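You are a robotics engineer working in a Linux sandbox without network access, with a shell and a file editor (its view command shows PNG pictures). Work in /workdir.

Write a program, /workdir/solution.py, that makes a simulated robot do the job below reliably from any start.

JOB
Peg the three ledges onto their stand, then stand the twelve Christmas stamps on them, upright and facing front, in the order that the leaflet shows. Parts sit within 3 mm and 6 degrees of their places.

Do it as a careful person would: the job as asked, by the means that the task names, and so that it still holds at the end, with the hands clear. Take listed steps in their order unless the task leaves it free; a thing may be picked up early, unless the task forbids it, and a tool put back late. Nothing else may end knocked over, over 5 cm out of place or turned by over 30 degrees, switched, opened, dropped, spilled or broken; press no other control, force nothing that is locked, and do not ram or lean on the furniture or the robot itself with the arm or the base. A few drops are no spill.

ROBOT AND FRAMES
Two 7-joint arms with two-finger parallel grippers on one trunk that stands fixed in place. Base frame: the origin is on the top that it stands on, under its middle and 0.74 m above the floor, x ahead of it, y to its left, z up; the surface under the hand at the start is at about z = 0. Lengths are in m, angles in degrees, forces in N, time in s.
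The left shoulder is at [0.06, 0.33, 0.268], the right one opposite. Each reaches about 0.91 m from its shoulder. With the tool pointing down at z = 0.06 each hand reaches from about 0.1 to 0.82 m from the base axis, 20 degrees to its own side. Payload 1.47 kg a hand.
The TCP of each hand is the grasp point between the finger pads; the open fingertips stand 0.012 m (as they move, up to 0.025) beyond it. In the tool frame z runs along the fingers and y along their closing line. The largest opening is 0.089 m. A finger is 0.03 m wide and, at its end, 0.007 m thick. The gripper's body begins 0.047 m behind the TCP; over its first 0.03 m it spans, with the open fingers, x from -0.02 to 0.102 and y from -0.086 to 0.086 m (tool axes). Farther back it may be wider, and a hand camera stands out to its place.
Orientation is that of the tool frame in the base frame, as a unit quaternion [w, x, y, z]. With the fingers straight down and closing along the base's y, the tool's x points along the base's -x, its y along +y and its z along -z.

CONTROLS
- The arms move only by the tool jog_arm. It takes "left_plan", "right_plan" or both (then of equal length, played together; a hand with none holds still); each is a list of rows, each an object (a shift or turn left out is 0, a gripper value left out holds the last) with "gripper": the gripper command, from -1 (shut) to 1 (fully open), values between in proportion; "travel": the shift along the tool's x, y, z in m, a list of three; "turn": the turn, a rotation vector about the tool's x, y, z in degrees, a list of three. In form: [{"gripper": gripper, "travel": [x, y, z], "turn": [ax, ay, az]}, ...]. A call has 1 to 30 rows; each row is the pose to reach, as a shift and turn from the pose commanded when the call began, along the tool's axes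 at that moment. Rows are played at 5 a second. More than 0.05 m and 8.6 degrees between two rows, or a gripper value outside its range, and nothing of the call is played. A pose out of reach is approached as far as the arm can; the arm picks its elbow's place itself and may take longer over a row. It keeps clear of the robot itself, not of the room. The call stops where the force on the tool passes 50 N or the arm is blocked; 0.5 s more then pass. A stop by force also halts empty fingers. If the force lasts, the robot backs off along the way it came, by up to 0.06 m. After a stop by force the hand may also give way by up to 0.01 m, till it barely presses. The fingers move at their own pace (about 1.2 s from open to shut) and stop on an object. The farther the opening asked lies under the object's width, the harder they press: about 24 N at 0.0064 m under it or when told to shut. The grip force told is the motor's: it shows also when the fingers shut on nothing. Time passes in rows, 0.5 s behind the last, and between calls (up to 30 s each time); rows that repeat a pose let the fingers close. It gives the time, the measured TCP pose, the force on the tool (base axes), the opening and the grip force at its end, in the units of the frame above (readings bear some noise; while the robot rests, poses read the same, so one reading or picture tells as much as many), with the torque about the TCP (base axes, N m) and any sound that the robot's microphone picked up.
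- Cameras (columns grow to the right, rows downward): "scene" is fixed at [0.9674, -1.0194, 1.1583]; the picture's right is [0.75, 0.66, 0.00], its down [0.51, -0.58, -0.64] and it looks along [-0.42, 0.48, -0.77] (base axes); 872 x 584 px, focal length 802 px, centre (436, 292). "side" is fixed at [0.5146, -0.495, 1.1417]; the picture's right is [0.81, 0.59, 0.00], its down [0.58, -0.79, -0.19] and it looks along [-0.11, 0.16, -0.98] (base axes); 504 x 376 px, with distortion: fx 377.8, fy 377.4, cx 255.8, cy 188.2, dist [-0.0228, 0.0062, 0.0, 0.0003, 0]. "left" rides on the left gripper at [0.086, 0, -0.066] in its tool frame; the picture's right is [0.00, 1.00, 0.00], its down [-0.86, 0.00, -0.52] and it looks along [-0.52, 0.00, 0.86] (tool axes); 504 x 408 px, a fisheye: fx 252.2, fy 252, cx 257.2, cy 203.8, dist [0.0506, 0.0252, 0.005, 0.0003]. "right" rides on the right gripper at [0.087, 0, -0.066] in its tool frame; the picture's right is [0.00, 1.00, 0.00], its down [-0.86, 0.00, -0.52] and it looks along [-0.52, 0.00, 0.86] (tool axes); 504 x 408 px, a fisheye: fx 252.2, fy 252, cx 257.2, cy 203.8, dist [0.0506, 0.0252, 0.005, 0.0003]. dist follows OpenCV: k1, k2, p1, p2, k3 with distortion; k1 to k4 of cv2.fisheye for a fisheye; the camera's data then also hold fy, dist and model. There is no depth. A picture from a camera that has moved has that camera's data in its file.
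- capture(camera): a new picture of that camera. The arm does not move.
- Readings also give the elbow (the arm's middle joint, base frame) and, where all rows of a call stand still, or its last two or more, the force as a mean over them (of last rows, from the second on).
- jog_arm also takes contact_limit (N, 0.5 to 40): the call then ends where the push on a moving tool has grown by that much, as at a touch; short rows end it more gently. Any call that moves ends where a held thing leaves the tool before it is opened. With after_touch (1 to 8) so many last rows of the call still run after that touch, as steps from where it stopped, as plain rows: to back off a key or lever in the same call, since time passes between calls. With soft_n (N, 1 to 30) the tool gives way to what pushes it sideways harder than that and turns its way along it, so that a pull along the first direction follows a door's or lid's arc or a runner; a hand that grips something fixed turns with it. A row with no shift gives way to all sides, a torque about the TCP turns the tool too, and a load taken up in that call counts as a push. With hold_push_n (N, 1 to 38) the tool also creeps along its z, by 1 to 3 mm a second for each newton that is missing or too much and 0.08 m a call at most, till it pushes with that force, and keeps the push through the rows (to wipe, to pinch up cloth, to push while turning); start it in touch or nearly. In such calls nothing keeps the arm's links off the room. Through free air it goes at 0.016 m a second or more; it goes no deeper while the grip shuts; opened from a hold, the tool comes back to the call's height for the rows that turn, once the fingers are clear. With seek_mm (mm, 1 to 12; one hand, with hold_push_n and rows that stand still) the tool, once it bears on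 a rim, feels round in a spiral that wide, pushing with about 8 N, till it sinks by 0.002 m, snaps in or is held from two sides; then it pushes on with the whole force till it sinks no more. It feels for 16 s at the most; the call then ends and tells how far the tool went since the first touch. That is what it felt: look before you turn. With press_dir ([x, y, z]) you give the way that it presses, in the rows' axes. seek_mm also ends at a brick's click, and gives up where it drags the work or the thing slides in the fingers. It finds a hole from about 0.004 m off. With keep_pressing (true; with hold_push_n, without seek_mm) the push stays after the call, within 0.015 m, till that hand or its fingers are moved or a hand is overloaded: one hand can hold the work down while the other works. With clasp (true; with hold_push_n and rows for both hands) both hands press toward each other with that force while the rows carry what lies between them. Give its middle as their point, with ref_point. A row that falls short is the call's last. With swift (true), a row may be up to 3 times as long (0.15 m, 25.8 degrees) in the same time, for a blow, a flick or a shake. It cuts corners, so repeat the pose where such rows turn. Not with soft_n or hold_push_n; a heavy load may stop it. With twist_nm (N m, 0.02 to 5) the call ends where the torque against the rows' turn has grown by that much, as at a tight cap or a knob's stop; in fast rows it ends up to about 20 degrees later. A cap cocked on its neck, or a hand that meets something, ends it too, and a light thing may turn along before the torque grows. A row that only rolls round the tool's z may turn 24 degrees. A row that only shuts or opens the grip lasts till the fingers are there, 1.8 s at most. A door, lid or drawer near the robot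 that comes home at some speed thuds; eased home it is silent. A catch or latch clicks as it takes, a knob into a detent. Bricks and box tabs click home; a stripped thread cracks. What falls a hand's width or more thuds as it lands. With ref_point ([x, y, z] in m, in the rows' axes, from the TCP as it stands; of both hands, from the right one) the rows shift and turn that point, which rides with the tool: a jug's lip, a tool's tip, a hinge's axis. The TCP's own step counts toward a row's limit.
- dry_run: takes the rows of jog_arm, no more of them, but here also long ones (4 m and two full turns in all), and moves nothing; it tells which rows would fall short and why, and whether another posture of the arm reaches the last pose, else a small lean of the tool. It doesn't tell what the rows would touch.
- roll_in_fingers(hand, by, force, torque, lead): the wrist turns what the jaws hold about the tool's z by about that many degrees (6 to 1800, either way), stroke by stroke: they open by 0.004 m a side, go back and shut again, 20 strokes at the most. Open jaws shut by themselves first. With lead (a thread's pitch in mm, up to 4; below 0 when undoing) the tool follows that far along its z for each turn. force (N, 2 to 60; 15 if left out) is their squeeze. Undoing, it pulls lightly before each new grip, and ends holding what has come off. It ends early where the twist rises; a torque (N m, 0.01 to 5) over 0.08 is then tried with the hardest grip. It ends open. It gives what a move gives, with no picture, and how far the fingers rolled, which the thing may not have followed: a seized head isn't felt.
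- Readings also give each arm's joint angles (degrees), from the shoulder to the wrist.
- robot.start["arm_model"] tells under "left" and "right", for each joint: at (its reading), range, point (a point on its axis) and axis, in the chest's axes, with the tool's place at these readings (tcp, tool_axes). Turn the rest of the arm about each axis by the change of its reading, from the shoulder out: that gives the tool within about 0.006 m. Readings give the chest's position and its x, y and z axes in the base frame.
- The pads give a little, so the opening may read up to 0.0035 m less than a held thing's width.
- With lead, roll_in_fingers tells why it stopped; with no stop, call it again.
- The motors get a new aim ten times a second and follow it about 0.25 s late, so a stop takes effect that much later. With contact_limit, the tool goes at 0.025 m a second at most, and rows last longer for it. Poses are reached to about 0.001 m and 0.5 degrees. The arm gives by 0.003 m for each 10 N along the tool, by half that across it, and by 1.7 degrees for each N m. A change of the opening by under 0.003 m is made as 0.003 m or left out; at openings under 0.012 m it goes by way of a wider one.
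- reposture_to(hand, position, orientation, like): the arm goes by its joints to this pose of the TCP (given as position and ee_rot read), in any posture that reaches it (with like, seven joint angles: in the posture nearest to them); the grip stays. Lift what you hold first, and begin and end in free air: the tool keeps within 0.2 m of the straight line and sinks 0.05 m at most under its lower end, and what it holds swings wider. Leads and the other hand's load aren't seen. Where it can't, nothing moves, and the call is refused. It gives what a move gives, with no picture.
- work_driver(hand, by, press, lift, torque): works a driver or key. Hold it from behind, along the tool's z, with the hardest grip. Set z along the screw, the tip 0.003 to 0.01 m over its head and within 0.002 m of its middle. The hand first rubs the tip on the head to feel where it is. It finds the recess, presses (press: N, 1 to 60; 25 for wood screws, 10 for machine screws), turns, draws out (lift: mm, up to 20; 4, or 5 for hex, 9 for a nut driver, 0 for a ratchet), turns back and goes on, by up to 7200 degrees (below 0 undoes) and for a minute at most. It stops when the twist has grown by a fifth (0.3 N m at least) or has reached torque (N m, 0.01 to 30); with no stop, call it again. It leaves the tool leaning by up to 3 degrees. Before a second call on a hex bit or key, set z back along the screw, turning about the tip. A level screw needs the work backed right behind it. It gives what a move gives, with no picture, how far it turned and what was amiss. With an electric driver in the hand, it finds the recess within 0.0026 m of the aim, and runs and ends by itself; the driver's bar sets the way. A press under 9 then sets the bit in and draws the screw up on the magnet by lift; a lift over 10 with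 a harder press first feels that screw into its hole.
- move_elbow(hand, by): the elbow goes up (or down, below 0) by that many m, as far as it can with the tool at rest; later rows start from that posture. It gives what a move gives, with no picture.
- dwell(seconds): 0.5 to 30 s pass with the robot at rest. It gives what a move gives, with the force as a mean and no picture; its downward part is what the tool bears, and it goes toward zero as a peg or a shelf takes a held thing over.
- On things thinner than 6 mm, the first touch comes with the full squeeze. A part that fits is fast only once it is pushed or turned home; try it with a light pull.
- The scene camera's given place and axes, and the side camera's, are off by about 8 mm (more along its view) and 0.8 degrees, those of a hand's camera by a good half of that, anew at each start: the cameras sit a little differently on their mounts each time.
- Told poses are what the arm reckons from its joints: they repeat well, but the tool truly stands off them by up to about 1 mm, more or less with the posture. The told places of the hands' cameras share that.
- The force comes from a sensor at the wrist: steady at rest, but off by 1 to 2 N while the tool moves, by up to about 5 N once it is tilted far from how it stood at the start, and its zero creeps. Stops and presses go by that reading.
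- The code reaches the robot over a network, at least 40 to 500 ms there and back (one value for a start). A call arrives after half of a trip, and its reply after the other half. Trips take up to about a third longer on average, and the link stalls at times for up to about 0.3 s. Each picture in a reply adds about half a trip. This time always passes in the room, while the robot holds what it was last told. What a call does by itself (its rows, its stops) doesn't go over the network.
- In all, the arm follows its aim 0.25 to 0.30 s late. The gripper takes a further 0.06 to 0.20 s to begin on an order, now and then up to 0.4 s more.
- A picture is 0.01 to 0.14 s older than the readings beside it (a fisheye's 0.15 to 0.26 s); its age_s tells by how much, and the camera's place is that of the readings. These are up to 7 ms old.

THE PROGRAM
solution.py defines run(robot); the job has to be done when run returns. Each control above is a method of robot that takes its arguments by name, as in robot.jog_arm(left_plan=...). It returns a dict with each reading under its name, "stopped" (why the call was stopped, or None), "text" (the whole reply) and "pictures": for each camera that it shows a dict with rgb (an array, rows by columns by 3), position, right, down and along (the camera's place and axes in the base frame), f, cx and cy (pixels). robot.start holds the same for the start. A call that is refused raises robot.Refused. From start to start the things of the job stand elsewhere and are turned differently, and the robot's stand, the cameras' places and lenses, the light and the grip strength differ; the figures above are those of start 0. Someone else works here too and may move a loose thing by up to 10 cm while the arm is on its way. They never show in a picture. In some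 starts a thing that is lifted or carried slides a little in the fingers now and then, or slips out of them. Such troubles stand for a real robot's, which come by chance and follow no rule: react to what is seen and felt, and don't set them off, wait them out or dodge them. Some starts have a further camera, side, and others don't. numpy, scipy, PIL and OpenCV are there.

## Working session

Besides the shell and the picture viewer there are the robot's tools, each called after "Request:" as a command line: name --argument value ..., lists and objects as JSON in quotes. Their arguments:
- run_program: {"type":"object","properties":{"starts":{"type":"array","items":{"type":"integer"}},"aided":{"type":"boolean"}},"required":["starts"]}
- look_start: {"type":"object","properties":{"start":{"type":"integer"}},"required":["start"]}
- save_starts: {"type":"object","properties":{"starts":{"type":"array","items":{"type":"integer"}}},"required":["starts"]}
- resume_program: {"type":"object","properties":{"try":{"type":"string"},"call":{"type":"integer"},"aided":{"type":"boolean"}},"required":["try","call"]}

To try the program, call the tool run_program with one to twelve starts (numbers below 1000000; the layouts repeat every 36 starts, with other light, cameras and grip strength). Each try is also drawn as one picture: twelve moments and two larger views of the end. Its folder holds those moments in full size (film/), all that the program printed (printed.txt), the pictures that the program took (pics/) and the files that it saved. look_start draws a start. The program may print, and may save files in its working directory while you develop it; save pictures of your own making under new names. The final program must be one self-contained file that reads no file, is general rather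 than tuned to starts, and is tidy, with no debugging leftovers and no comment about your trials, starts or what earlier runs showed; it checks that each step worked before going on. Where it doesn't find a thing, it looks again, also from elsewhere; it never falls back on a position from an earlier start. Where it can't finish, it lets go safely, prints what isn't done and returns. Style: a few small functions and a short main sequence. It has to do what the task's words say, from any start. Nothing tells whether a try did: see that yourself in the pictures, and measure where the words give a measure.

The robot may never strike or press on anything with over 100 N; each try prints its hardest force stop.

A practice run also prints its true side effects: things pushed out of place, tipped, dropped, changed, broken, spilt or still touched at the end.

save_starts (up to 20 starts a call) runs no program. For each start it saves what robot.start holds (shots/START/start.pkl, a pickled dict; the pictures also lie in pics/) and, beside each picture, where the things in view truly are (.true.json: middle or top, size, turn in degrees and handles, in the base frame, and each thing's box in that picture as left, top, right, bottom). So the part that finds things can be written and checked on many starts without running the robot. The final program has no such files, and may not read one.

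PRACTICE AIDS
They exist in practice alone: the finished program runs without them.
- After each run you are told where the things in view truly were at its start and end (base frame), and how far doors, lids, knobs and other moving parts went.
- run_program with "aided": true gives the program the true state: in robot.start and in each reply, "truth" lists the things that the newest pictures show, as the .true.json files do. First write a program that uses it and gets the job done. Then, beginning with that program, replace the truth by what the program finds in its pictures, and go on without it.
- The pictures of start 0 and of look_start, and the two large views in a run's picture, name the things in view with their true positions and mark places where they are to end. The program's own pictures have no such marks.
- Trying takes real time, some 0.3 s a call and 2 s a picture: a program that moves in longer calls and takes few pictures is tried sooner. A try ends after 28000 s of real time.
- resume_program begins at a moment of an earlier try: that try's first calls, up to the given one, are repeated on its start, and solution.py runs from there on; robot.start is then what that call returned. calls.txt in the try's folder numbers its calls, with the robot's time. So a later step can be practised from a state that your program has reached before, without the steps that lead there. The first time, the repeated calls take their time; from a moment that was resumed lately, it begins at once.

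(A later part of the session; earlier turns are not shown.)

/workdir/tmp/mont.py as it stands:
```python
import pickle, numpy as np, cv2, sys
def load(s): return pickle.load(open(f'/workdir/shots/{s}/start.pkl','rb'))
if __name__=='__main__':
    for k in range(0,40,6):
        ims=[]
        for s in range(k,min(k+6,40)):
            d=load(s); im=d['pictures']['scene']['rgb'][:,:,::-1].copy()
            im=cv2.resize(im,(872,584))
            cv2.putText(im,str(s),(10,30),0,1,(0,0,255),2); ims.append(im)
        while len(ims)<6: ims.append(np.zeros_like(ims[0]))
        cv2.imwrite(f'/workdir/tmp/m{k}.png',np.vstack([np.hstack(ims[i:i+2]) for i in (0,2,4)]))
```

View /workdir/tmp/a.png

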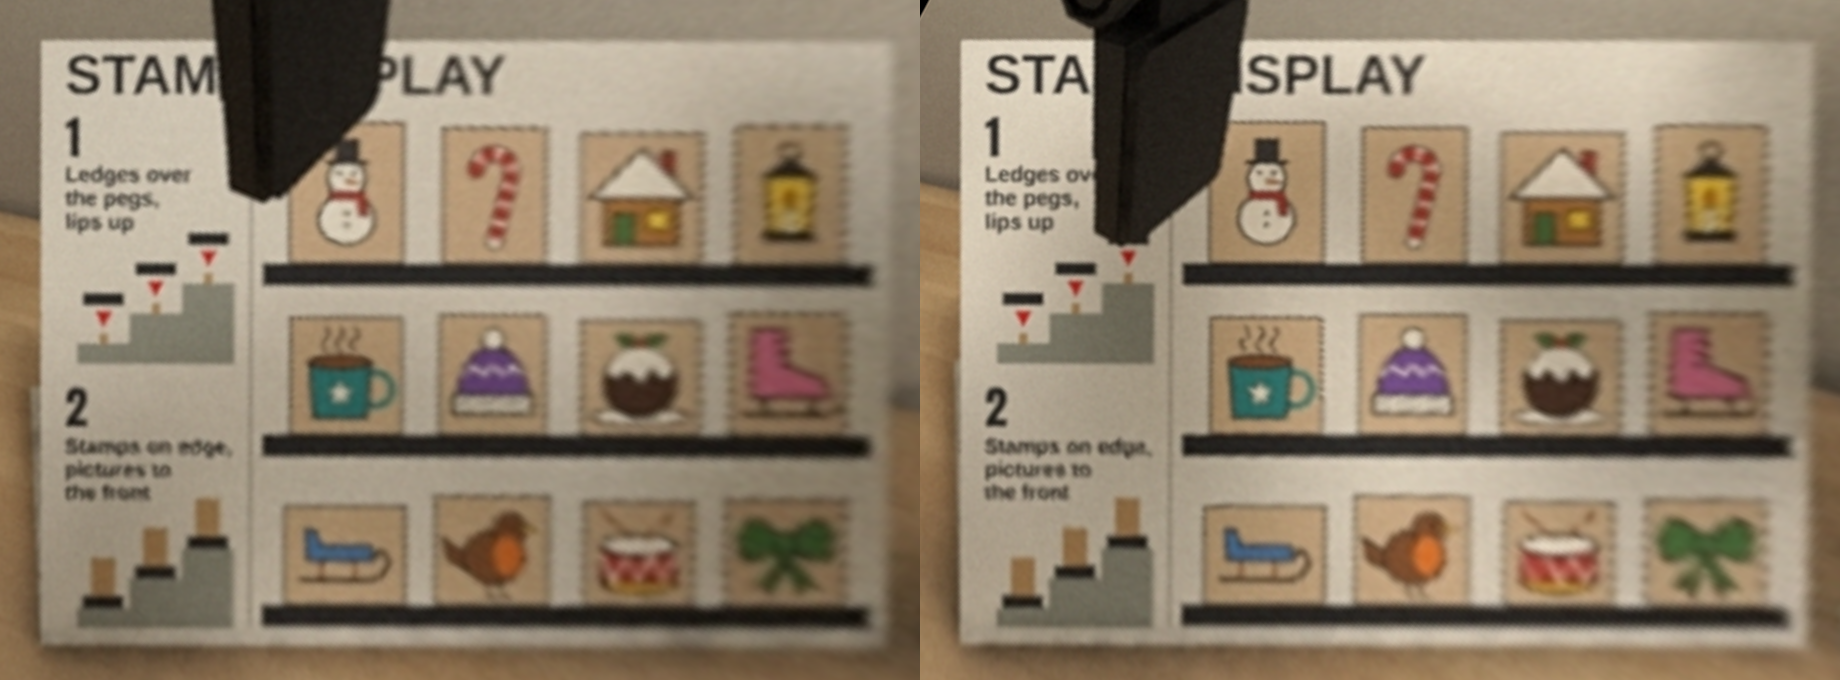

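View /workdir/tmp/b.png

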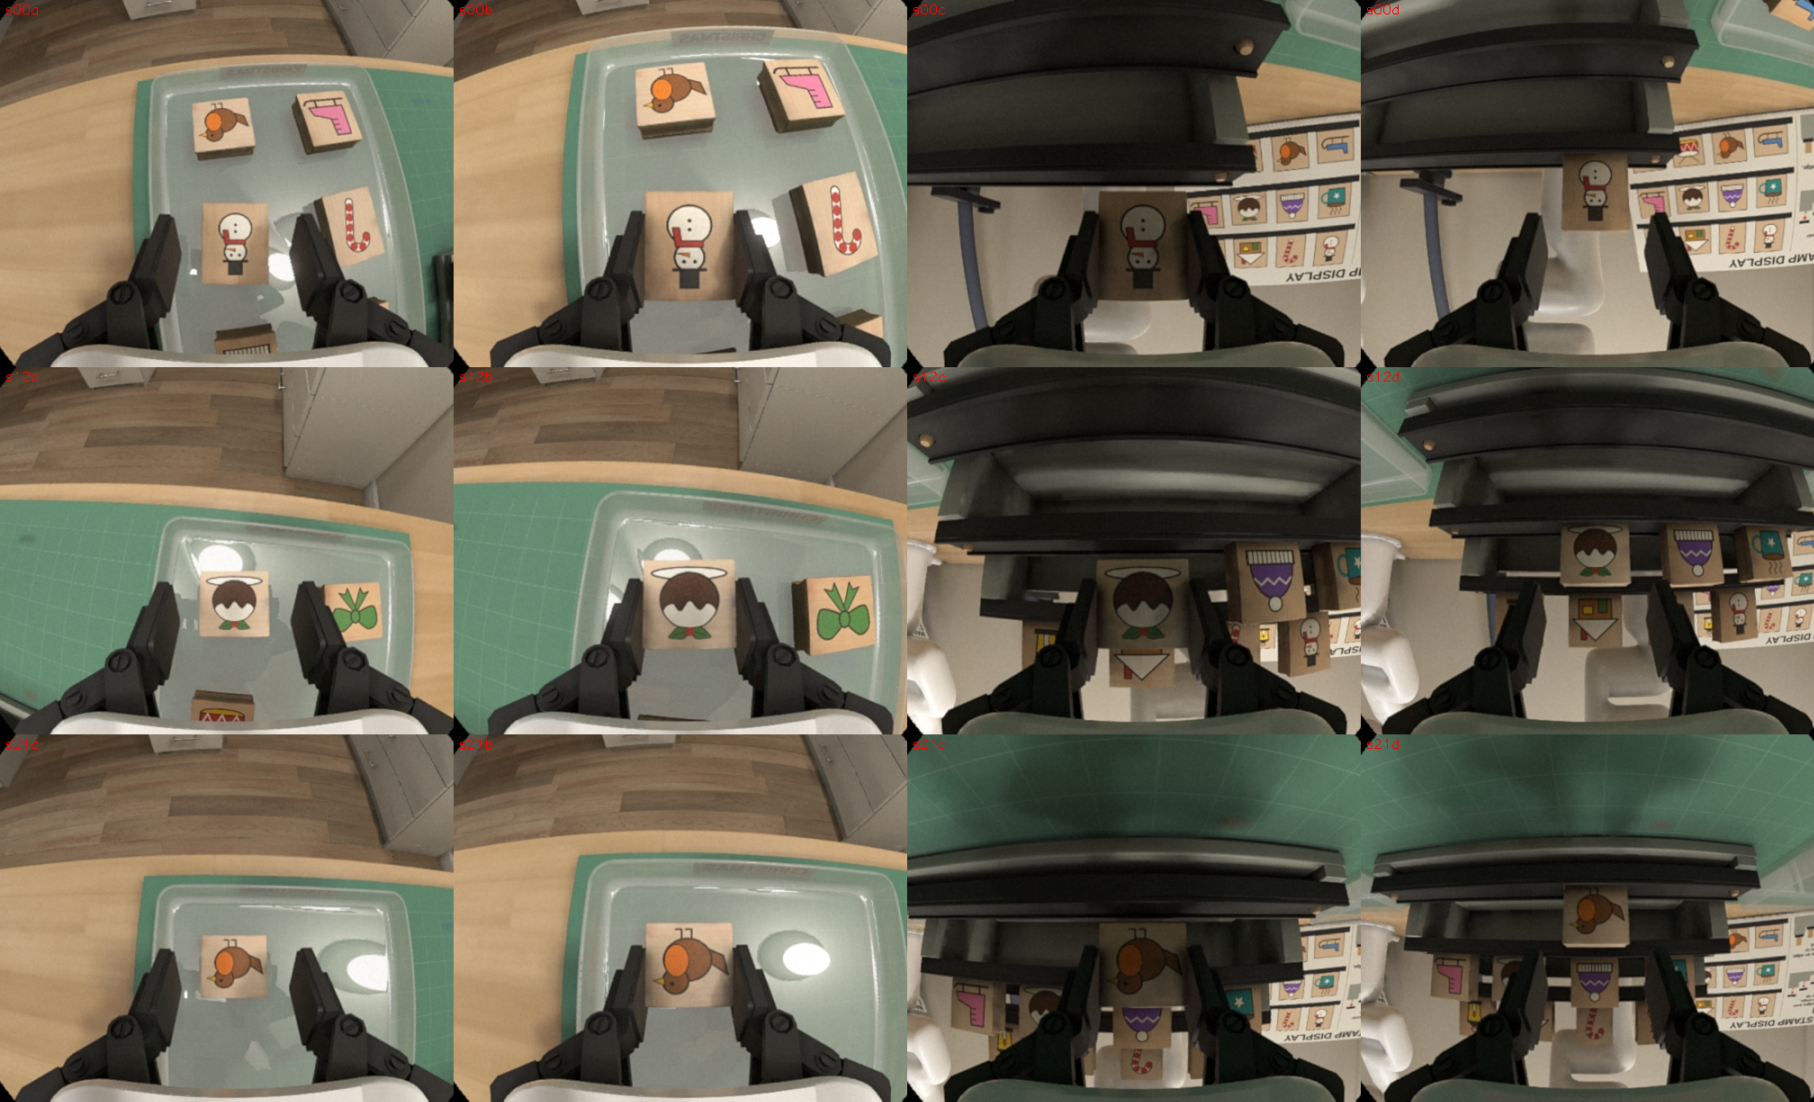

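```bash
cd /workdir; ls runs/008_start2/pics | head; cat runs/008_start2/pics/$(ls runs/008_start2/pics | grep json | sed -n 10p); echo; head -20 runs/008_start2/calls.txt | cut -c1-200; df -h . | tail -1; python - <<'E'
import pickle
r=pickle.load(open('/workdir/runs/008_start2/s21c.pkl','rb'))
print(r.keys(), r['taken']); print({k:v for k,v in r['pictures']['right'].items() if k!='rgb'})
for t in r['truth']: print(t)
print(r['text'])
E
grep -n "stopped" runs/008_start2/printed.txt | sed -n '1,4p;14,20p' | cut -c150-700
```

```text
000_left.json
000_left.png
000_right.json
000_right.png
000_scene.json
000_scene.png
000_side.json
000_side.png
005_right.json
005_right.png
{"position": [0.3822, -0.2824, 0.1624], "right": [-1.0, -0.0026, 0.0001], "down": [-0.0025, 0.9878, -0.1556], "along": [0.0004, -0.1556, -0.9878], "f": 252.2, "cx": 257.2, "cy": 203.8, "fy": 252.0, "dist": [0.0506, 0.0252, 0.005, 0.0003], "model": "fisheye", "age_s": 0.209}
1 2.2 s jog_arm
2 5.9 s reposture_to
3 9.9 s jog_arm
4 9.9 s capture
5 11.0 s jog_arm
6 12.0 s jog_arm
7 14.2 s jog_arm
8 14.2 s capture
9 16.3 s jog_arm
10 16.4 s capture
11 17.2 s jog_arm
12 18.4 s jog_arm
13 20.2 s jog_arm
14 20.3 s capture
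15 20.4 s capture
16 23.5 s jog_arm
17 23.7 s capture
18 25.8 s jog_arm
19 27.6 s jog_arm
20 27.6 s capture
/dev/vda        252G  1.9G   80G   3% /
dict_keys(['stopped', 'text', 'taken', 'truth', 'pictures']) 
{'position': array([ 0.5059, -0.3003,  0.0742]), 'right': array([-1.0e-04, -1.0e+00, -2.2e-03]), 'down': array([-0.2385, -0.0021,  0.9711]), 'along': array([-9.711e-01,  6.000e-04, -2.385e-01]), 'f': 252.2, 'cx': 257.2, 'cy': 203.8, 'fy': 252.0, 'dist': array([0.0506, 0.0252, 0.005 , 0.0003]), 'model': 'fisheye', 'age_s': 0.199}
{'name': 'ledge stand', 'centre': [0.327, -0.265, 0.07], 'size': [0.324, 0.158, 0.125], 'yaw': 90.0, 'tilt': 0, 'foot_top_z': [0.007, 0.132]}
{'name': 'stamp ledge', 'centre': [0.274, -0.265, 0.125], 'size': [0.328, 0.036, 0.015], 'yaw': 90.0, 'tilt': 0, 'foot_top_z': [0.117, 0.132]}
{'name': 'stamp ledge', 'centre': [0.328, -0.265, 0.08], 'size': [0.328, 0.036, 0.015], 'yaw': 90.0, 'tilt': 0, 'foot_top_z': [0.072, 0.087]}
{'name': 'stamp ledge', 'centre': [0.382, -0.265, 0.035], 'size': [0.328, 0.036, 0.015], 'yaw': 90.0, 'tilt': 0, 'foot_top_z': [0.027, 0.042]}
{'name': 'sled stamp', 'centre': [0.367, -0.594, 0.023], 'size': [0.047, 0.024, 0.038], 'yaw': 82.0, 'tilt': 90, 'foot_top_z': [0.011, 0.035]}
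{'name': 'robin stamp', 'centre': [0.38, -0.3, 0.071], 'size': [0.044, 0.024, 0.042], 'yaw': 90.0, 'tilt': 0, 'foot_top_z': [0.05, 0.092]}
{'name': 'drum stamp', 'centre': [0.45, -0.527, 0.023], 'size': [0.042, 0.024, 0.04], 'yaw': 91.0, 'tilt': 90, 'foot_top_z': [0.011, 0.035]}
{'name': 'bow stamp', 'centre': [0.537, -0.613, 0.023], 'size': [0.046, 0.024, 0.041], 'yaw': 96.0, 'tilt': 90, 'foot_top_z': [0.011, 0.035]}
{'name': 'cocoa stamp', 'centre': [0.327, -0.37, 0.107], 'size': [0.043, 0.024, 0.045], 'yaw': 90.0, 'tilt': 0, 'foot_top_z': [0.084, 0.129]}
{'name': 'wool hat stamp', 'centre': [0.329, -0.3, 0.107], 'size': [0.041, 0.024, 0.046], 'yaw': 90.0, 'tilt': 0, 'foot_top_z': [0.084, 0.13]}
{'name': 'pudding stamp', 'centre': [0.328, -0.23, 0.106], 'size': [0.046, 0.024, 0.044], 'yaw': 90.0, 'tilt': 0, 'foot_top_z': [0.084, 0.128]}
{'name': 'skate stamp', 'centre': [0.329, -0.16, 0.108], 'size': [0.045, 0.024, 0.047], 'yaw': 90.0, 'tilt': 0, 'foot_top_z': [0.084, 0.131]}
{'name': 'snowman stamp', 'centre': [0.274, -0.37, 0.156], 'size': [0.044, 0.024, 0.054], 'yaw': 90.0, 'tilt': 0, 'foot_top_z': [0.129, 0.183]}
{'name': 'candy cane stamp', 'centre': [0.275, -0.3, 0.155], 'size': [0.04, 0.024, 0.052], 'yaw': 90.0, 'tilt': 0, 'foot_top_z': [0.129, 0.181]}
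{'name': 'cottage stamp', 'centre': [0.273, -0.23, 0.154], 'size': [0.047, 0.024, 0.05], 'yaw': 90.0, 'tilt': 0, 'foot_top_z': [0.129, 0.179]}
{'name': 'lantern stamp', 'centre': [0.275, -0.16, 0.156], 'size': [0.042, 0.024, 0.053], 'yaw': 90.0, 'tilt': 0, 'foot_top_z': [0.129, 0.182]}
taken
[-0.09  0.1  -0.09] o 0.036 26.0 stopped in row 12 (right hand): the force on the tool changed by as much as was asked; the commanded pose now lies on the row's line, as far along as the tool got ["stopped in row 12 (right hand): the force on the tool changed by as much as was asked; the commanded pose now lies on the row's line, as far along as the tool got"]
 T [ 0.02  0.15 -0.17] o 0.036 26.7 stopped in row 12 (right hand): the force on the tool changed by as much as was asked; the commanded pose now lies on the row's line, as far along as the tool got ["stopped in row 12 (right hand): the force on the tool changed by as much as was asked; the commanded pose now lies on the row's line, as far along as the tool got"]
4] T [ 0.14  0.19 -0.07] o 0.036 25.9 stopped in row 12 (right hand): the force on the tool changed by as much as was asked; the commanded pose now lies on the row's line, as far along as the tool got ["stopped in row 12 (right hand): the force on the tool changed by as much as was asked; the commanded pose now lies on the row's line, as far along as the tool got"]
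3 -0.04 -0.1 ] o 0.0439 25.3 stopped in row 8 (right hand): the force on the tool changed by as much as was asked; the commanded pose now lies on the row's line, as far along as the tool got ["stopped in row 8 (right hand): the force on the tool changed by as much as was asked; the commanded pose now lies on the row's line, as far along as the tool got"]
17 -0.06 -0.14] o 0.0419 25.6 stopped in row 8 (right hand): the force on the tool changed by as much as was asked; the commanded pose now lies on the row's line, as far along as the tool got ["stopped in row 8 (right hand): the force on the tool changed by as much as was asked; the commanded pose now lies on the row's line, as far along as the tool got"]
[ 0.19 -0.04 -0.16] o 0.0459 25.1 stopped in row 7 (right hand): the force on the tool changed by as much as was asked; the commanded pose now lies on the row's line, as far along as the tool got ["stopped in row 7 (right hand): the force on the tool changed by as much as was asked; the commanded pose now lies on the row's line, as far along as the tool got"]
```

```bash
cd /workdir; cat > dev/core.py <<'E'
import cv2
import numpy as np
from scipy.optimize import least_squares
from scipy.spatial.transform import Rotation

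X, Y, Z = np.eye(3)
FULL_OPENING = 0.0888


class Trouble(Exception):
    """A step did not work out."""


# ---------------------------------------------------------------- poses (4 x 4)

def shift(*offset):
    pose = np.eye(4)
    pose[:3, 3] = np.ravel(offset)
    return pose


def turn(axis, degrees=1.0):
    pose = np.eye(4)
    pose[:3, :3] = cv2.Rodrigues(np.radians(degrees) * np.asarray(axis, float))[0]
    return pose


inv = np.linalg.inv


def apply(pose, points):
    return np.asarray(points) @ pose[:3, :3].T + pose[:3, 3]


def turn_of(pose):
    return Rotation.from_matrix(pose[:3, :3]).as_rotvec(degrees=True)


def tool(x, y, z, heading=0, tilt=0):
    """Hand pose with the camera toward `heading` and the fingers leaning that way by `tilt`."""
    return shift(x, y, z) @ turn(Z, heading) @ turn(Y, -tilt) @ turn(X, 180)


# ---------------------------------------------------------------- the arm

class Arm:
    LOW = np.array([-130, -40, -45, 20, -150, 15, -168.])
    HIGH = np.array([130, 100, 45, 169, 150, 160, 168.])

    def __init__(self, robot, hand):
        self.robot, self.hand = robot, hand
        self.model = robot.start["arm_model"][hand]
        self.chest = shift(robot.start["chest position"])
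        self.chest[:3, :3] = np.transpose(robot.start["chest axes"])
        self.read(robot.start)
        self.aim = self.pose

    def read(self, reply):
        self.reply = reply
        self.pose = shift(reply[self.hand + "_position"])
        self.pose[:3, :3] = Rotation.from_quat(np.roll(reply[self.hand + "_ee_rot"], -1)).as_matrix()
        self.opening = reply[self.hand + "_opening"]
        return reply["stopped"]

    def forward(self, joints):
        pose = self.chest
        for angle, at, point, axis in zip(joints, *(self.model[k] for k in ("at", "point", "axis"))):
            pose = pose @ shift(point) @ turn(axis, angle - at) @ shift(np.negative(point))
        end = shift(self.model["tcp"])
        end[:3, :3] = np.transpose(self.model["tool_axes"])
        return pose @ end

    def posture(self, pose):
        """Joint angles for a pose, elbow up and well within the limits, or None."""
        def miss(joints):
            error = inv(pose) @ self.forward(joints)
            return np.r_[error[:3, 3] * 1000, turn_of(error) * 5, joints[2] * 0.005]

        reach = apply(pose, [0, 0, -0.25]) - apply(self.chest, self.model["point"][0])
        swivel = np.degrees(np.arctan2(reach[1], reach[0]))
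        heading = np.degrees(np.arctan2(pose[0, 1], -pose[1, 1]))
        for bend in (0, -np.copysign(90, swivel - heading)):
            seed = np.clip([swivel, 10, 0, 130, bend, 60, swivel - heading - bend], self.LOW + 1, self.HIGH - 1)
            fit = least_squares(miss, seed, bounds=(self.LOW, self.HIGH), max_nfev=60)
            if np.linalg.norm(fit.fun[:6]) < 1:
                return fit.x
        return None

    def swing(self, pose):
        """Goes by the joints to a pose in free air, which also resets the posture."""
        joints = self.posture(pose)
        if joints is None:
            raise Trouble("a pose is out of reach")
        quaternion = np.roll(Rotation.from_matrix(pose[:3, :3]).as_quat(), 1)
        stopped = self.read(self.robot.reposture_to(hand=self.hand, position=pose[:3, 3].tolist(),
                                                    orientation=quaternion.tolist(), like=joints.tolist()))
        self.aim = self.pose if stopped else pose
        return stopped

    def go(self, pose, opening=None, step=0.04, rest=0, **options):
        """Goes straight to a pose; returns why it was stopped, if it was."""
        while True:
            way = inv(self.aim) @ pose
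            travel, swivel = way[:3, 3], turn_of(way)
            count = int(max(np.linalg.norm(travel) / step, np.linalg.norm(swivel) / 8)) + 1
            shares = np.arange(1, min(count, 30 - rest) + 1) / count
            grip = {} if opening is None else {"gripper": float(np.clip(2 * opening / FULL_OPENING - 1, -1, 1))}
            rows = [{"travel": (travel * s).tolist(), "turn": (swivel * s).tolist(), **grip}
                    for s in [*shares, *[shares[-1]] * rest]]
            stopped = self.read(self.robot.jog_arm(**{self.hand + "_plan": rows}, **options))
            share = shares[-1]
            if stopped and "row's line" not in stopped:
                self.aim = self.pose
                return stopped
            if stopped:
                share = (inv(self.aim) @ self.pose)[:3, 3] @ travel / (travel @ travel)
            self.aim = self.aim @ shift(travel * share) @ turn(swivel * share)
            if stopped or share == 1:
                return stopped
E
cat > tmp/k2.py <<'E'
import sys,json,time; sys.path[:0]=['/workdir/tmp','/workdir/dev']
from core import *
from mont import load
np.set_printoptions(precision=3,suppress=True,linewidth=170)
class R: pass
for s in (2,34,15,21,23):
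    r=R(); r.start=load(s); A=Arm(r,'right')
    T=json.load(open(f'shots/{s}/pics/000_scene.true.json'))['things']; st=[t for t in T if t['name']=='ledge stand'][0]
    S=shift(*st['centre'][:2],0); print('start',s,st['centre'])
    def show(n,p):
        t=time.time(); q=A.posture(p); print('  ',n,p[:3,3],None if q is None else np.round(q),'%.2f'%(time.time()-t))
    for t in T:
        if t['name'].split()[0] in('sled','cottage','lantern','drum','pudding','robin'):
            for z in (0.04,0.16): show(t['name'],tool(t['centre'][0]-0.016,t['centre'][1],z,t['yaw']-90,45))
    for v in [(-0.176,-0.275,0.255,25,-47),(-0.13,-0.3,0.27,20,-42),(-0.08,-0.35,0.28,10,-35),(0.17,0,0.12,0,-30),(-0.04,0,0.17,0,-45),(0.07,0,0.07,0,-45),(0.19,0,0.04,-90,45),(0.19,0,0.04,90,45),(-0.053,0,0.15,-90,40),(0.05,0.1,0.2,90,20),(0.05,-0.1,0.2,-90,20)]:
        show(str(v),S@tool(*v))
E
python tmp/k2.py
```

```text
start 2 [0.327, -0.265, 0.07]
   sled stamp [ 0.347 -0.527  0.04 ] [ -43.   -2.    0.  163.  125.   31. -158.] 0.04
   sled stamp [ 0.347 -0.527  0.16 ] None 0.11
   robin stamp [0.521 0.083 0.04 ] [ 48.  35.  -0. 110. -88.  31. 125.] 0.08
   robin stamp [0.521 0.083 0.16 ] [ 48.  20.  -0. 113. -70.  33. 104.] 0.07
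   drum stamp [ 0.434 -0.527  0.04 ] [ -34.    9.    0.  149.  124.   29. -153.] 0.05
   drum stamp [ 0.434 -0.527  0.16 ] [ -31.  -16.    0.  155.   89.   22. -113.] 0.04
   pudding stamp [ 0.521 -0.527  0.04 ] [ -27.   19.    0.  134.  118.   26. -146.] 0.06
   pudding stamp [ 0.521 -0.527  0.16 ] [ -25.   -1.    0.  140.   88.   22. -112.] 0.02
   cottage stamp [ 0.347 -0.613  0.04 ] [ -57.    8.    0.  150.   98.   37. -149.] 0.04
   cottage stamp [ 0.347 -0.613  0.16 ] [ -58.  -16.    0.  154.   72.   40. -117.] 0.04
   lantern stamp [ 0.347 -0.003  0.04 ] [ 61.  13.  -0. 144. -93.  38. 146.] 0.05
   lantern stamp [ 0.347 -0.003  0.16 ] [ 62.  -8.  -0. 147. -71.  41. 118.] 0.03
   (-0.176, -0.275, 0.255, 25, -47) [ 0.151 -0.54   0.255] [-27. -34.  -0. 150. -35.  97. -45.] 0.03
   (-0.13, -0.3, 0.27, 20, -42) [ 0.197 -0.565  0.27 ] [-31. -24.  -0. 138. -31.  95. -45.] 0.03
   (-0.08, -0.35, 0.28, 10, -35) [ 0.247 -0.615  0.28 ] [-38. -10.  -0. 121. -25.  93. -44.] 0.02
   (0.17, 0, 0.12, 0, -30) [ 0.497 -0.265  0.12 ] [  7.  26.   0. 100.   3.  84.   5.] 0.02
   (-0.04, 0, 0.17, 0, -45) [ 0.287 -0.265  0.17 ] [  9.  -2.   0. 133.   6.  94.   7.] 0.02
   (0.07, 0, 0.07, 0, -45) [ 0.397 -0.265  0.07 ] [  7.  27.   0. 112.   5.  86.   5.] 0.03
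   (0.19, 0, 0.04, -90, 45) [ 0.517 -0.265  0.04 ] [ 25.  31.  -0. 114. -44.  66. 145.] 0.07
   (0.19, 0, 0.04, 90, 45) [ 0.517 -0.265  0.04 ] [  -9.   25.    0.  124.   56.   57. -142.] 0.06
   (-0.053, 0, 0.15, -90, 40) [ 0.274 -0.265  0.15 ] [ 45. -21.  -0. 154. -28.  79. 148.] 0.05
   (0.05, 0.1, 0.2, 90, 20) [ 0.377 -0.165  0.2  ] [ 18. -25.   0. 148.  24.  53. -87.] 0.04
   (0.05, -0.1, 0.2, -90, 20) [ 0.377 -0.365  0.2  ] [  7. -27.  -0. 149. -22.  63. 108.] 0.03
start 34 [0.236, -0.218, 0.07]
   sled stamp [ 0.256 -0.479  0.04 ] None 0.16
   sled stamp [ 0.256 -0.479  0.16 ] None 0.08
   robin stamp [0.43  0.131 0.04 ] [ 60.  33.  -0. 113. -81.  38. 128.] 0.08
   robin stamp [0.43  0.131 0.16 ] [ 61.  18.  -0. 115. -66.  42. 110.] 0.09
   drum stamp [ 0.343 -0.479  0.04 ] [ -38.   -6.    0.  168.  124.   32. -158.] 0.05
   drum stamp [ 0.343 -0.479  0.16 ] None 0.06
   pudding stamp [ 0.43  -0.479  0.04 ] [ -28.    5.    0.  154.  126.   30. -156.] 0.04
   pudding stamp [ 0.43  -0.479  0.16 ] [ -24.  -21.    0.  160.   89.   21. -111.] 0.04
   cottage stamp [ 0.257 -0.565  0.04 ] [ -71.   -3.    0.  165.   88.   43. -154.] 0.04
   cottage stamp [ 0.257 -0.565  0.16 ] [ -75.  -34.    0.  168.   60.   53. -118.] 0.07
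   lantern stamp [0.256 0.045 0.04 ] [ 79.  15.  -0. 141. -76.  46. 145.] 0.06
   lantern stamp [0.256 0.045 0.16 ] [ 81.  -5.  -0. 142. -61.  53. 124.] 0.04
   (-0.176, -0.275, 0.255, 25, -47) [ 0.06  -0.493  0.255] None 0.07
   (-0.13, -0.3, 0.27, 20, -42) [ 0.106 -0.518  0.27 ] None 0.08
   (-0.08, -0.35, 0.28, 10, -35) [ 0.156 -0.568  0.28 ] [-42. -30.  -0. 139. -27.  94. -48.] 0.03
   (0.17, 0, 0.12, 0, -30) [ 0.406 -0.218  0.12 ] [ 14.  12.   0. 121.   7.  77.  10.] 0.02
   (-0.04, 0, 0.17, 0, -45) [ 0.196 -0.218  0.17 ] [ 20. -17.   0. 148.  14.  92.  15.] 0.03
   (0.07, 0, 0.07, 0, -45) [ 0.306 -0.218  0.07 ] [ 15.  15.   0. 131.  11.  78.   9.] 0.03
   (0.19, 0, 0.04, -90, 45) [ 0.426 -0.218  0.04 ] [ 36.  24.  -0. 125. -39.  67. 153.] 0.06
   (0.19, 0, 0.04, 90, 45) [ 0.426 -0.218  0.04 ] [  -3.   13.    0.  143.   66.   51. -148.] 0.05
   (-0.053, 0, 0.15, -90, 40) [ 0.183 -0.218  0.15 ] [ 65. -24.  -0. 156. -16.  85. 162.] 0.04
   (0.05, 0.1, 0.2, 90, 20) [ 0.286 -0.118  0.2  ] None 0.10
   (0.05, -0.1, 0.2, -90, 20) [ 0.286 -0.318  0.2  ] None 0.08
start 15 [0.287, -0.337, 0.07]
   sled stamp [ 0.306 -0.599  0.04 ] [ -61.    2.    0.  158.  104.   37. -153.] 0.03
   sled stamp [ 0.306 -0.599  0.16 ] [ -61.  -26.    0.  163.   72.   37. -114.] 0.04
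   robin stamp [0.481 0.011 0.04 ] [  45.   24.   -0.  126. -101.   30.  137.] 0.07
   robin stamp [0.481 0.011 0.16 ] [ 45.   7.  -0. 130. -78.  30. 110.] 0.03
   drum stamp [ 0.393 -0.599  0.04 ] [ -49.   11.    0.  147.  106.   34. -148.] 0.05
   drum stamp [ 0.393 -0.599  0.16 ] [ -48.  -12.    0.  151.   78.   33. -115.] 0.04
   pudding stamp [ 0.48  -0.599  0.04 ] [ -40.   19.    0.  134.  104.   31. -142.] 0.06
   pudding stamp [ 0.48  -0.599  0.16 ] [ -40.    0.    0.  138.   79.   31. -113.] 0.03
   cottage stamp [ 0.306 -0.685  0.04 ] [ -70.   14.    0.  142.   83.   42. -145.] 0.06
   cottage stamp [ 0.306 -0.685  0.16 ] [ -71.   -6.    0.  144.   65.   48. -121.] 0.03
   lantern stamp [ 0.307 -0.075  0.04 ] [ 61.   2.  -0. 158. -98.  39. 152.] 0.03
   lantern stamp [ 0.307 -0.075  0.16 ] [ 63. -26.  -0. 163. -68.  43. 116.] 0.05
   (-0.176, -0.275, 0.255, 25, -47) [ 0.111 -0.612  0.255] [-45. -32.  -0. 150. -44.  85. -57.] 0.04
   (-0.13, -0.3, 0.27, 20, -42) [ 0.157 -0.637  0.27 ] [-45. -21.  -0. 137. -38.  86. -55.] 0.03
   (-0.08, -0.35, 0.28, 10, -35) [ 0.207 -0.687  0.28 ] [-49.  -6.  -0. 118. -30.  88. -53.] 0.03
   (0.17, 0, 0.12, 0, -30) [ 0.457 -0.337  0.12 ] [ -1.  18.  -0. 111.  -0.  80.  -1.] 0.02
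   (-0.04, 0, 0.17, 0, -45) [ 0.247 -0.337  0.17 ] [ -1. -10.  -0. 142.  -1.  94.  -1.] 0.02
   (0.07, 0, 0.07, 0, -45) [ 0.357 -0.337  0.07 ] [ -1.  20.  -0. 123.  -1.  82.  -1.] 0.02
   (0.19, 0, 0.04, -90, 45) [ 0.477 -0.337  0.04 ] [ 18.  22.  -0. 128. -51.  59. 147.] 0.07
   (0.19, 0, 0.04, 90, 45) [ 0.477 -0.337  0.04 ] [ -20.   23.    0.  127.   50.   60. -147.] 0.07
   (-0.053, 0, 0.15, -90, 40) [ 0.234 -0.337  0.15 ] None 0.10
   (0.05, 0.1, 0.2, 90, 20) [ 0.337 -0.237  0.2  ] [  5. -37.   0. 156.  23.  61. -96.] 0.05
   (0.05, -0.1, 0.2, -90, 20) [ 0.337 -0.437  0.2  ] [ -8. -37.  -0. 156. -23.  60.  94.] 0.05
start 21 [0.334, -0.32, 0.07]
   sled stamp [ 0.354 -0.582  0.04 ] [ -50.    4.    0.  155.  115.   33. -153.] 0.04
   sled stamp [ 0.354 -0.582  0.16 ] [ -48.  -22.    0.  161.   81.   29. -112.] 0.04
   robin stamp [0.528 0.028 0.04 ] [ 42.  30.  -0. 117. -98.  28. 130.] 0.07
   robin stamp [0.528 0.028 0.16 ] [ 42.  14.  -0. 121. -76.  29. 106.] 0.05
   drum stamp [ 0.441 -0.582  0.04 ] [ -40.   13.    0.  142.  113.   30. -148.] 0.06
   drum stamp [ 0.441 -0.582  0.16 ] [ -39.   -8.    0.  147.   84.   27. -114.] 0.03
   pudding stamp [ 0.528 -0.582  0.04 ] [ -33.   23.    0.  128.  107.   28. -139.] 0.08
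   pudding stamp [ 0.528 -0.582  0.16 ] [ -33.    5.    0.  133.   82.   27. -110.] 0.04
   cottage stamp [ 0.354 -0.668  0.04 ] [ -61.   15.    0.  141.   91.   39. -144.] 0.05
   cottage stamp [ 0.354 -0.668  0.16 ] [ -62.   -6.    0.  144.   70.   42. -118.] 0.04
   lantern stamp [ 0.354 -0.058  0.04 ] [  55.    7.   -0.  151. -102.   36.  150.] 0.04
   lantern stamp [ 0.354 -0.058  0.16 ] [ 55. -17.  -0. 156. -74.  37. 116.] 0.04
   (-0.176, -0.275, 0.255, 25, -47) [ 0.158 -0.595  0.255] [-36. -26.  -0. 145. -40.  89. -50.] 0.03
   (-0.13, -0.3, 0.27, 20, -42) [ 0.204 -0.62   0.27 ] [-38. -16.  -0. 132. -35.  90. -50.] 0.03
   (-0.08, -0.35, 0.28, 10, -35) [ 0.254 -0.67   0.28 ] [-43.  -2.  -0. 113. -27.  91. -48.] 0.02
   (0.17, 0, 0.12, 0, -30) [ 0.504 -0.32   0.12 ] [ 1. 26.  0. 99.  1. 85.  1.] 0.02
   (-0.04, 0, 0.17, 0, -45) [ 0.294 -0.32   0.17 ] [  1.  -2.  -0. 132.   1.  94.   1.] 0.02
   (0.07, 0, 0.07, 0, -45) [ 0.404 -0.32   0.07 ] [  1.  27.   0. 111.   1.  86.   1.] 0.02
   (0.19, 0, 0.04, -90, 45) [ 0.524 -0.32   0.04 ] [ 19.  29.  -0. 117. -49.  62. 144.] 0.08
   (0.19, 0, 0.04, 90, 45) [ 0.524 -0.32   0.04 ] [ -16.   28.    0.  119.   51.   61. -143.] 0.09
   (-0.053, 0, 0.15, -90, 40) [ 0.281 -0.32   0.15 ] [ 35. -28.  -0. 161. -33.  76. 142.] 0.07
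   (0.05, 0.1, 0.2, 90, 20) [ 0.384 -0.22   0.2  ] [  8. -26.   0. 148.  24.  57. -96.] 0.05
   (0.05, -0.1, 0.2, -90, 20) [ 0.384 -0.42   0.2  ] [ -4. -26.  -0. 148. -24.  58.  99.] 0.03
start 23 [0.277, -0.215, 0.07]
   sled stamp [ 0.297 -0.477  0.04 ] None 0.08
   sled stamp [ 0.297 -0.477  0.16 ] None 0.06
   robin stamp [0.471 0.133 0.04 ] [ 56.  36.  -0. 108. -81.  36. 124.] 0.07
   robin stamp [0.471 0.133 0.16 ] [ 57.  21.  -0. 111. -66.  40. 106.] 0.09
   drum stamp [ 0.384 -0.477  0.04 ] [ -31.   -1.    0.  162.  131.   30. -159.] 0.03
   drum stamp [ 0.384 -0.477  0.16 ] [ -27.  -32.    2.  169.   86.   19. -105.] 0.04
   pudding stamp [ 0.471 -0.477  0.04 ] [ -24.   10.    0.  147.  128.   27. -154.] 0.05
   pudding stamp [ 0.471 -0.477  0.16 ] [ -20.  -13.    0.  152.   94.   18. -113.] 0.04
   cottage stamp [ 0.297 -0.563  0.04 ] [ -61.   -1.    0.  163.   98.   39. -153.] 0.03
   cottage stamp [ 0.297 -0.563  0.16 ] [ -63.  -32.    0.  167.   66.   44. -114.] 0.05
   lantern stamp [0.297 0.047 0.04 ] [ 72.  16.  -0. 139. -81.  43. 144.] 0.06
   lantern stamp [0.297 0.047 0.16 ] [ 74.  -3.  -0. 141. -64.  49. 121.] 0.03
   (-0.176, -0.275, 0.255, 25, -47) [ 0.101 -0.49   0.255] None 0.07
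   (-0.13, -0.3, 0.27, 20, -42) [ 0.147 -0.515  0.27 ] [-26. -38.  -0. 148. -30. 101. -44.] 0.03
   (-0.08, -0.35, 0.28, 10, -35) [ 0.197 -0.565  0.28 ] [-37. -24.  -0. 134. -25.  95. -44.] 0.03
   (0.17, 0, 0.12, 0, -30) [ 0.447 -0.215  0.12 ] [ 13.  19.   0. 111.   6.  80.  10.] 0.02
   (-0.04, 0, 0.17, 0, -45) [ 0.237 -0.215  0.17 ] [ 18.  -9.   0. 140.  13.  92.  13.] 0.02
   (0.07, 0, 0.07, 0, -45) [ 0.347 -0.215  0.07 ] [ 14.  21.   0. 122.  10.  81.   9.] 0.03
   (0.19, 0, 0.04, -90, 45) [ 0.467 -0.215  0.04 ] [ 33.  28.  -0. 118. -39.  68. 150.] 0.08
   (0.19, 0, 0.04, 90, 45) [ 0.467 -0.215  0.04 ] [  -2.   18.    0.  135.   64.   52. -145.] 0.08
   (-0.053, 0, 0.15, -90, 40) [ 0.224 -0.215  0.15 ] [ 58. -19.  -0. 152. -20.  83. 157.] 0.04
   (0.05, 0.1, 0.2, 90, 20) [ 0.327 -0.115  0.2  ] [ 30. -31.   0. 154.  23.  49. -74.] 0.04
   (0.05, -0.1, 0.2, -90, 20) [ 0.327 -0.315  0.2  ] [ 19. -36.  -0. 154. -20.  70. 117.] 0.03
```

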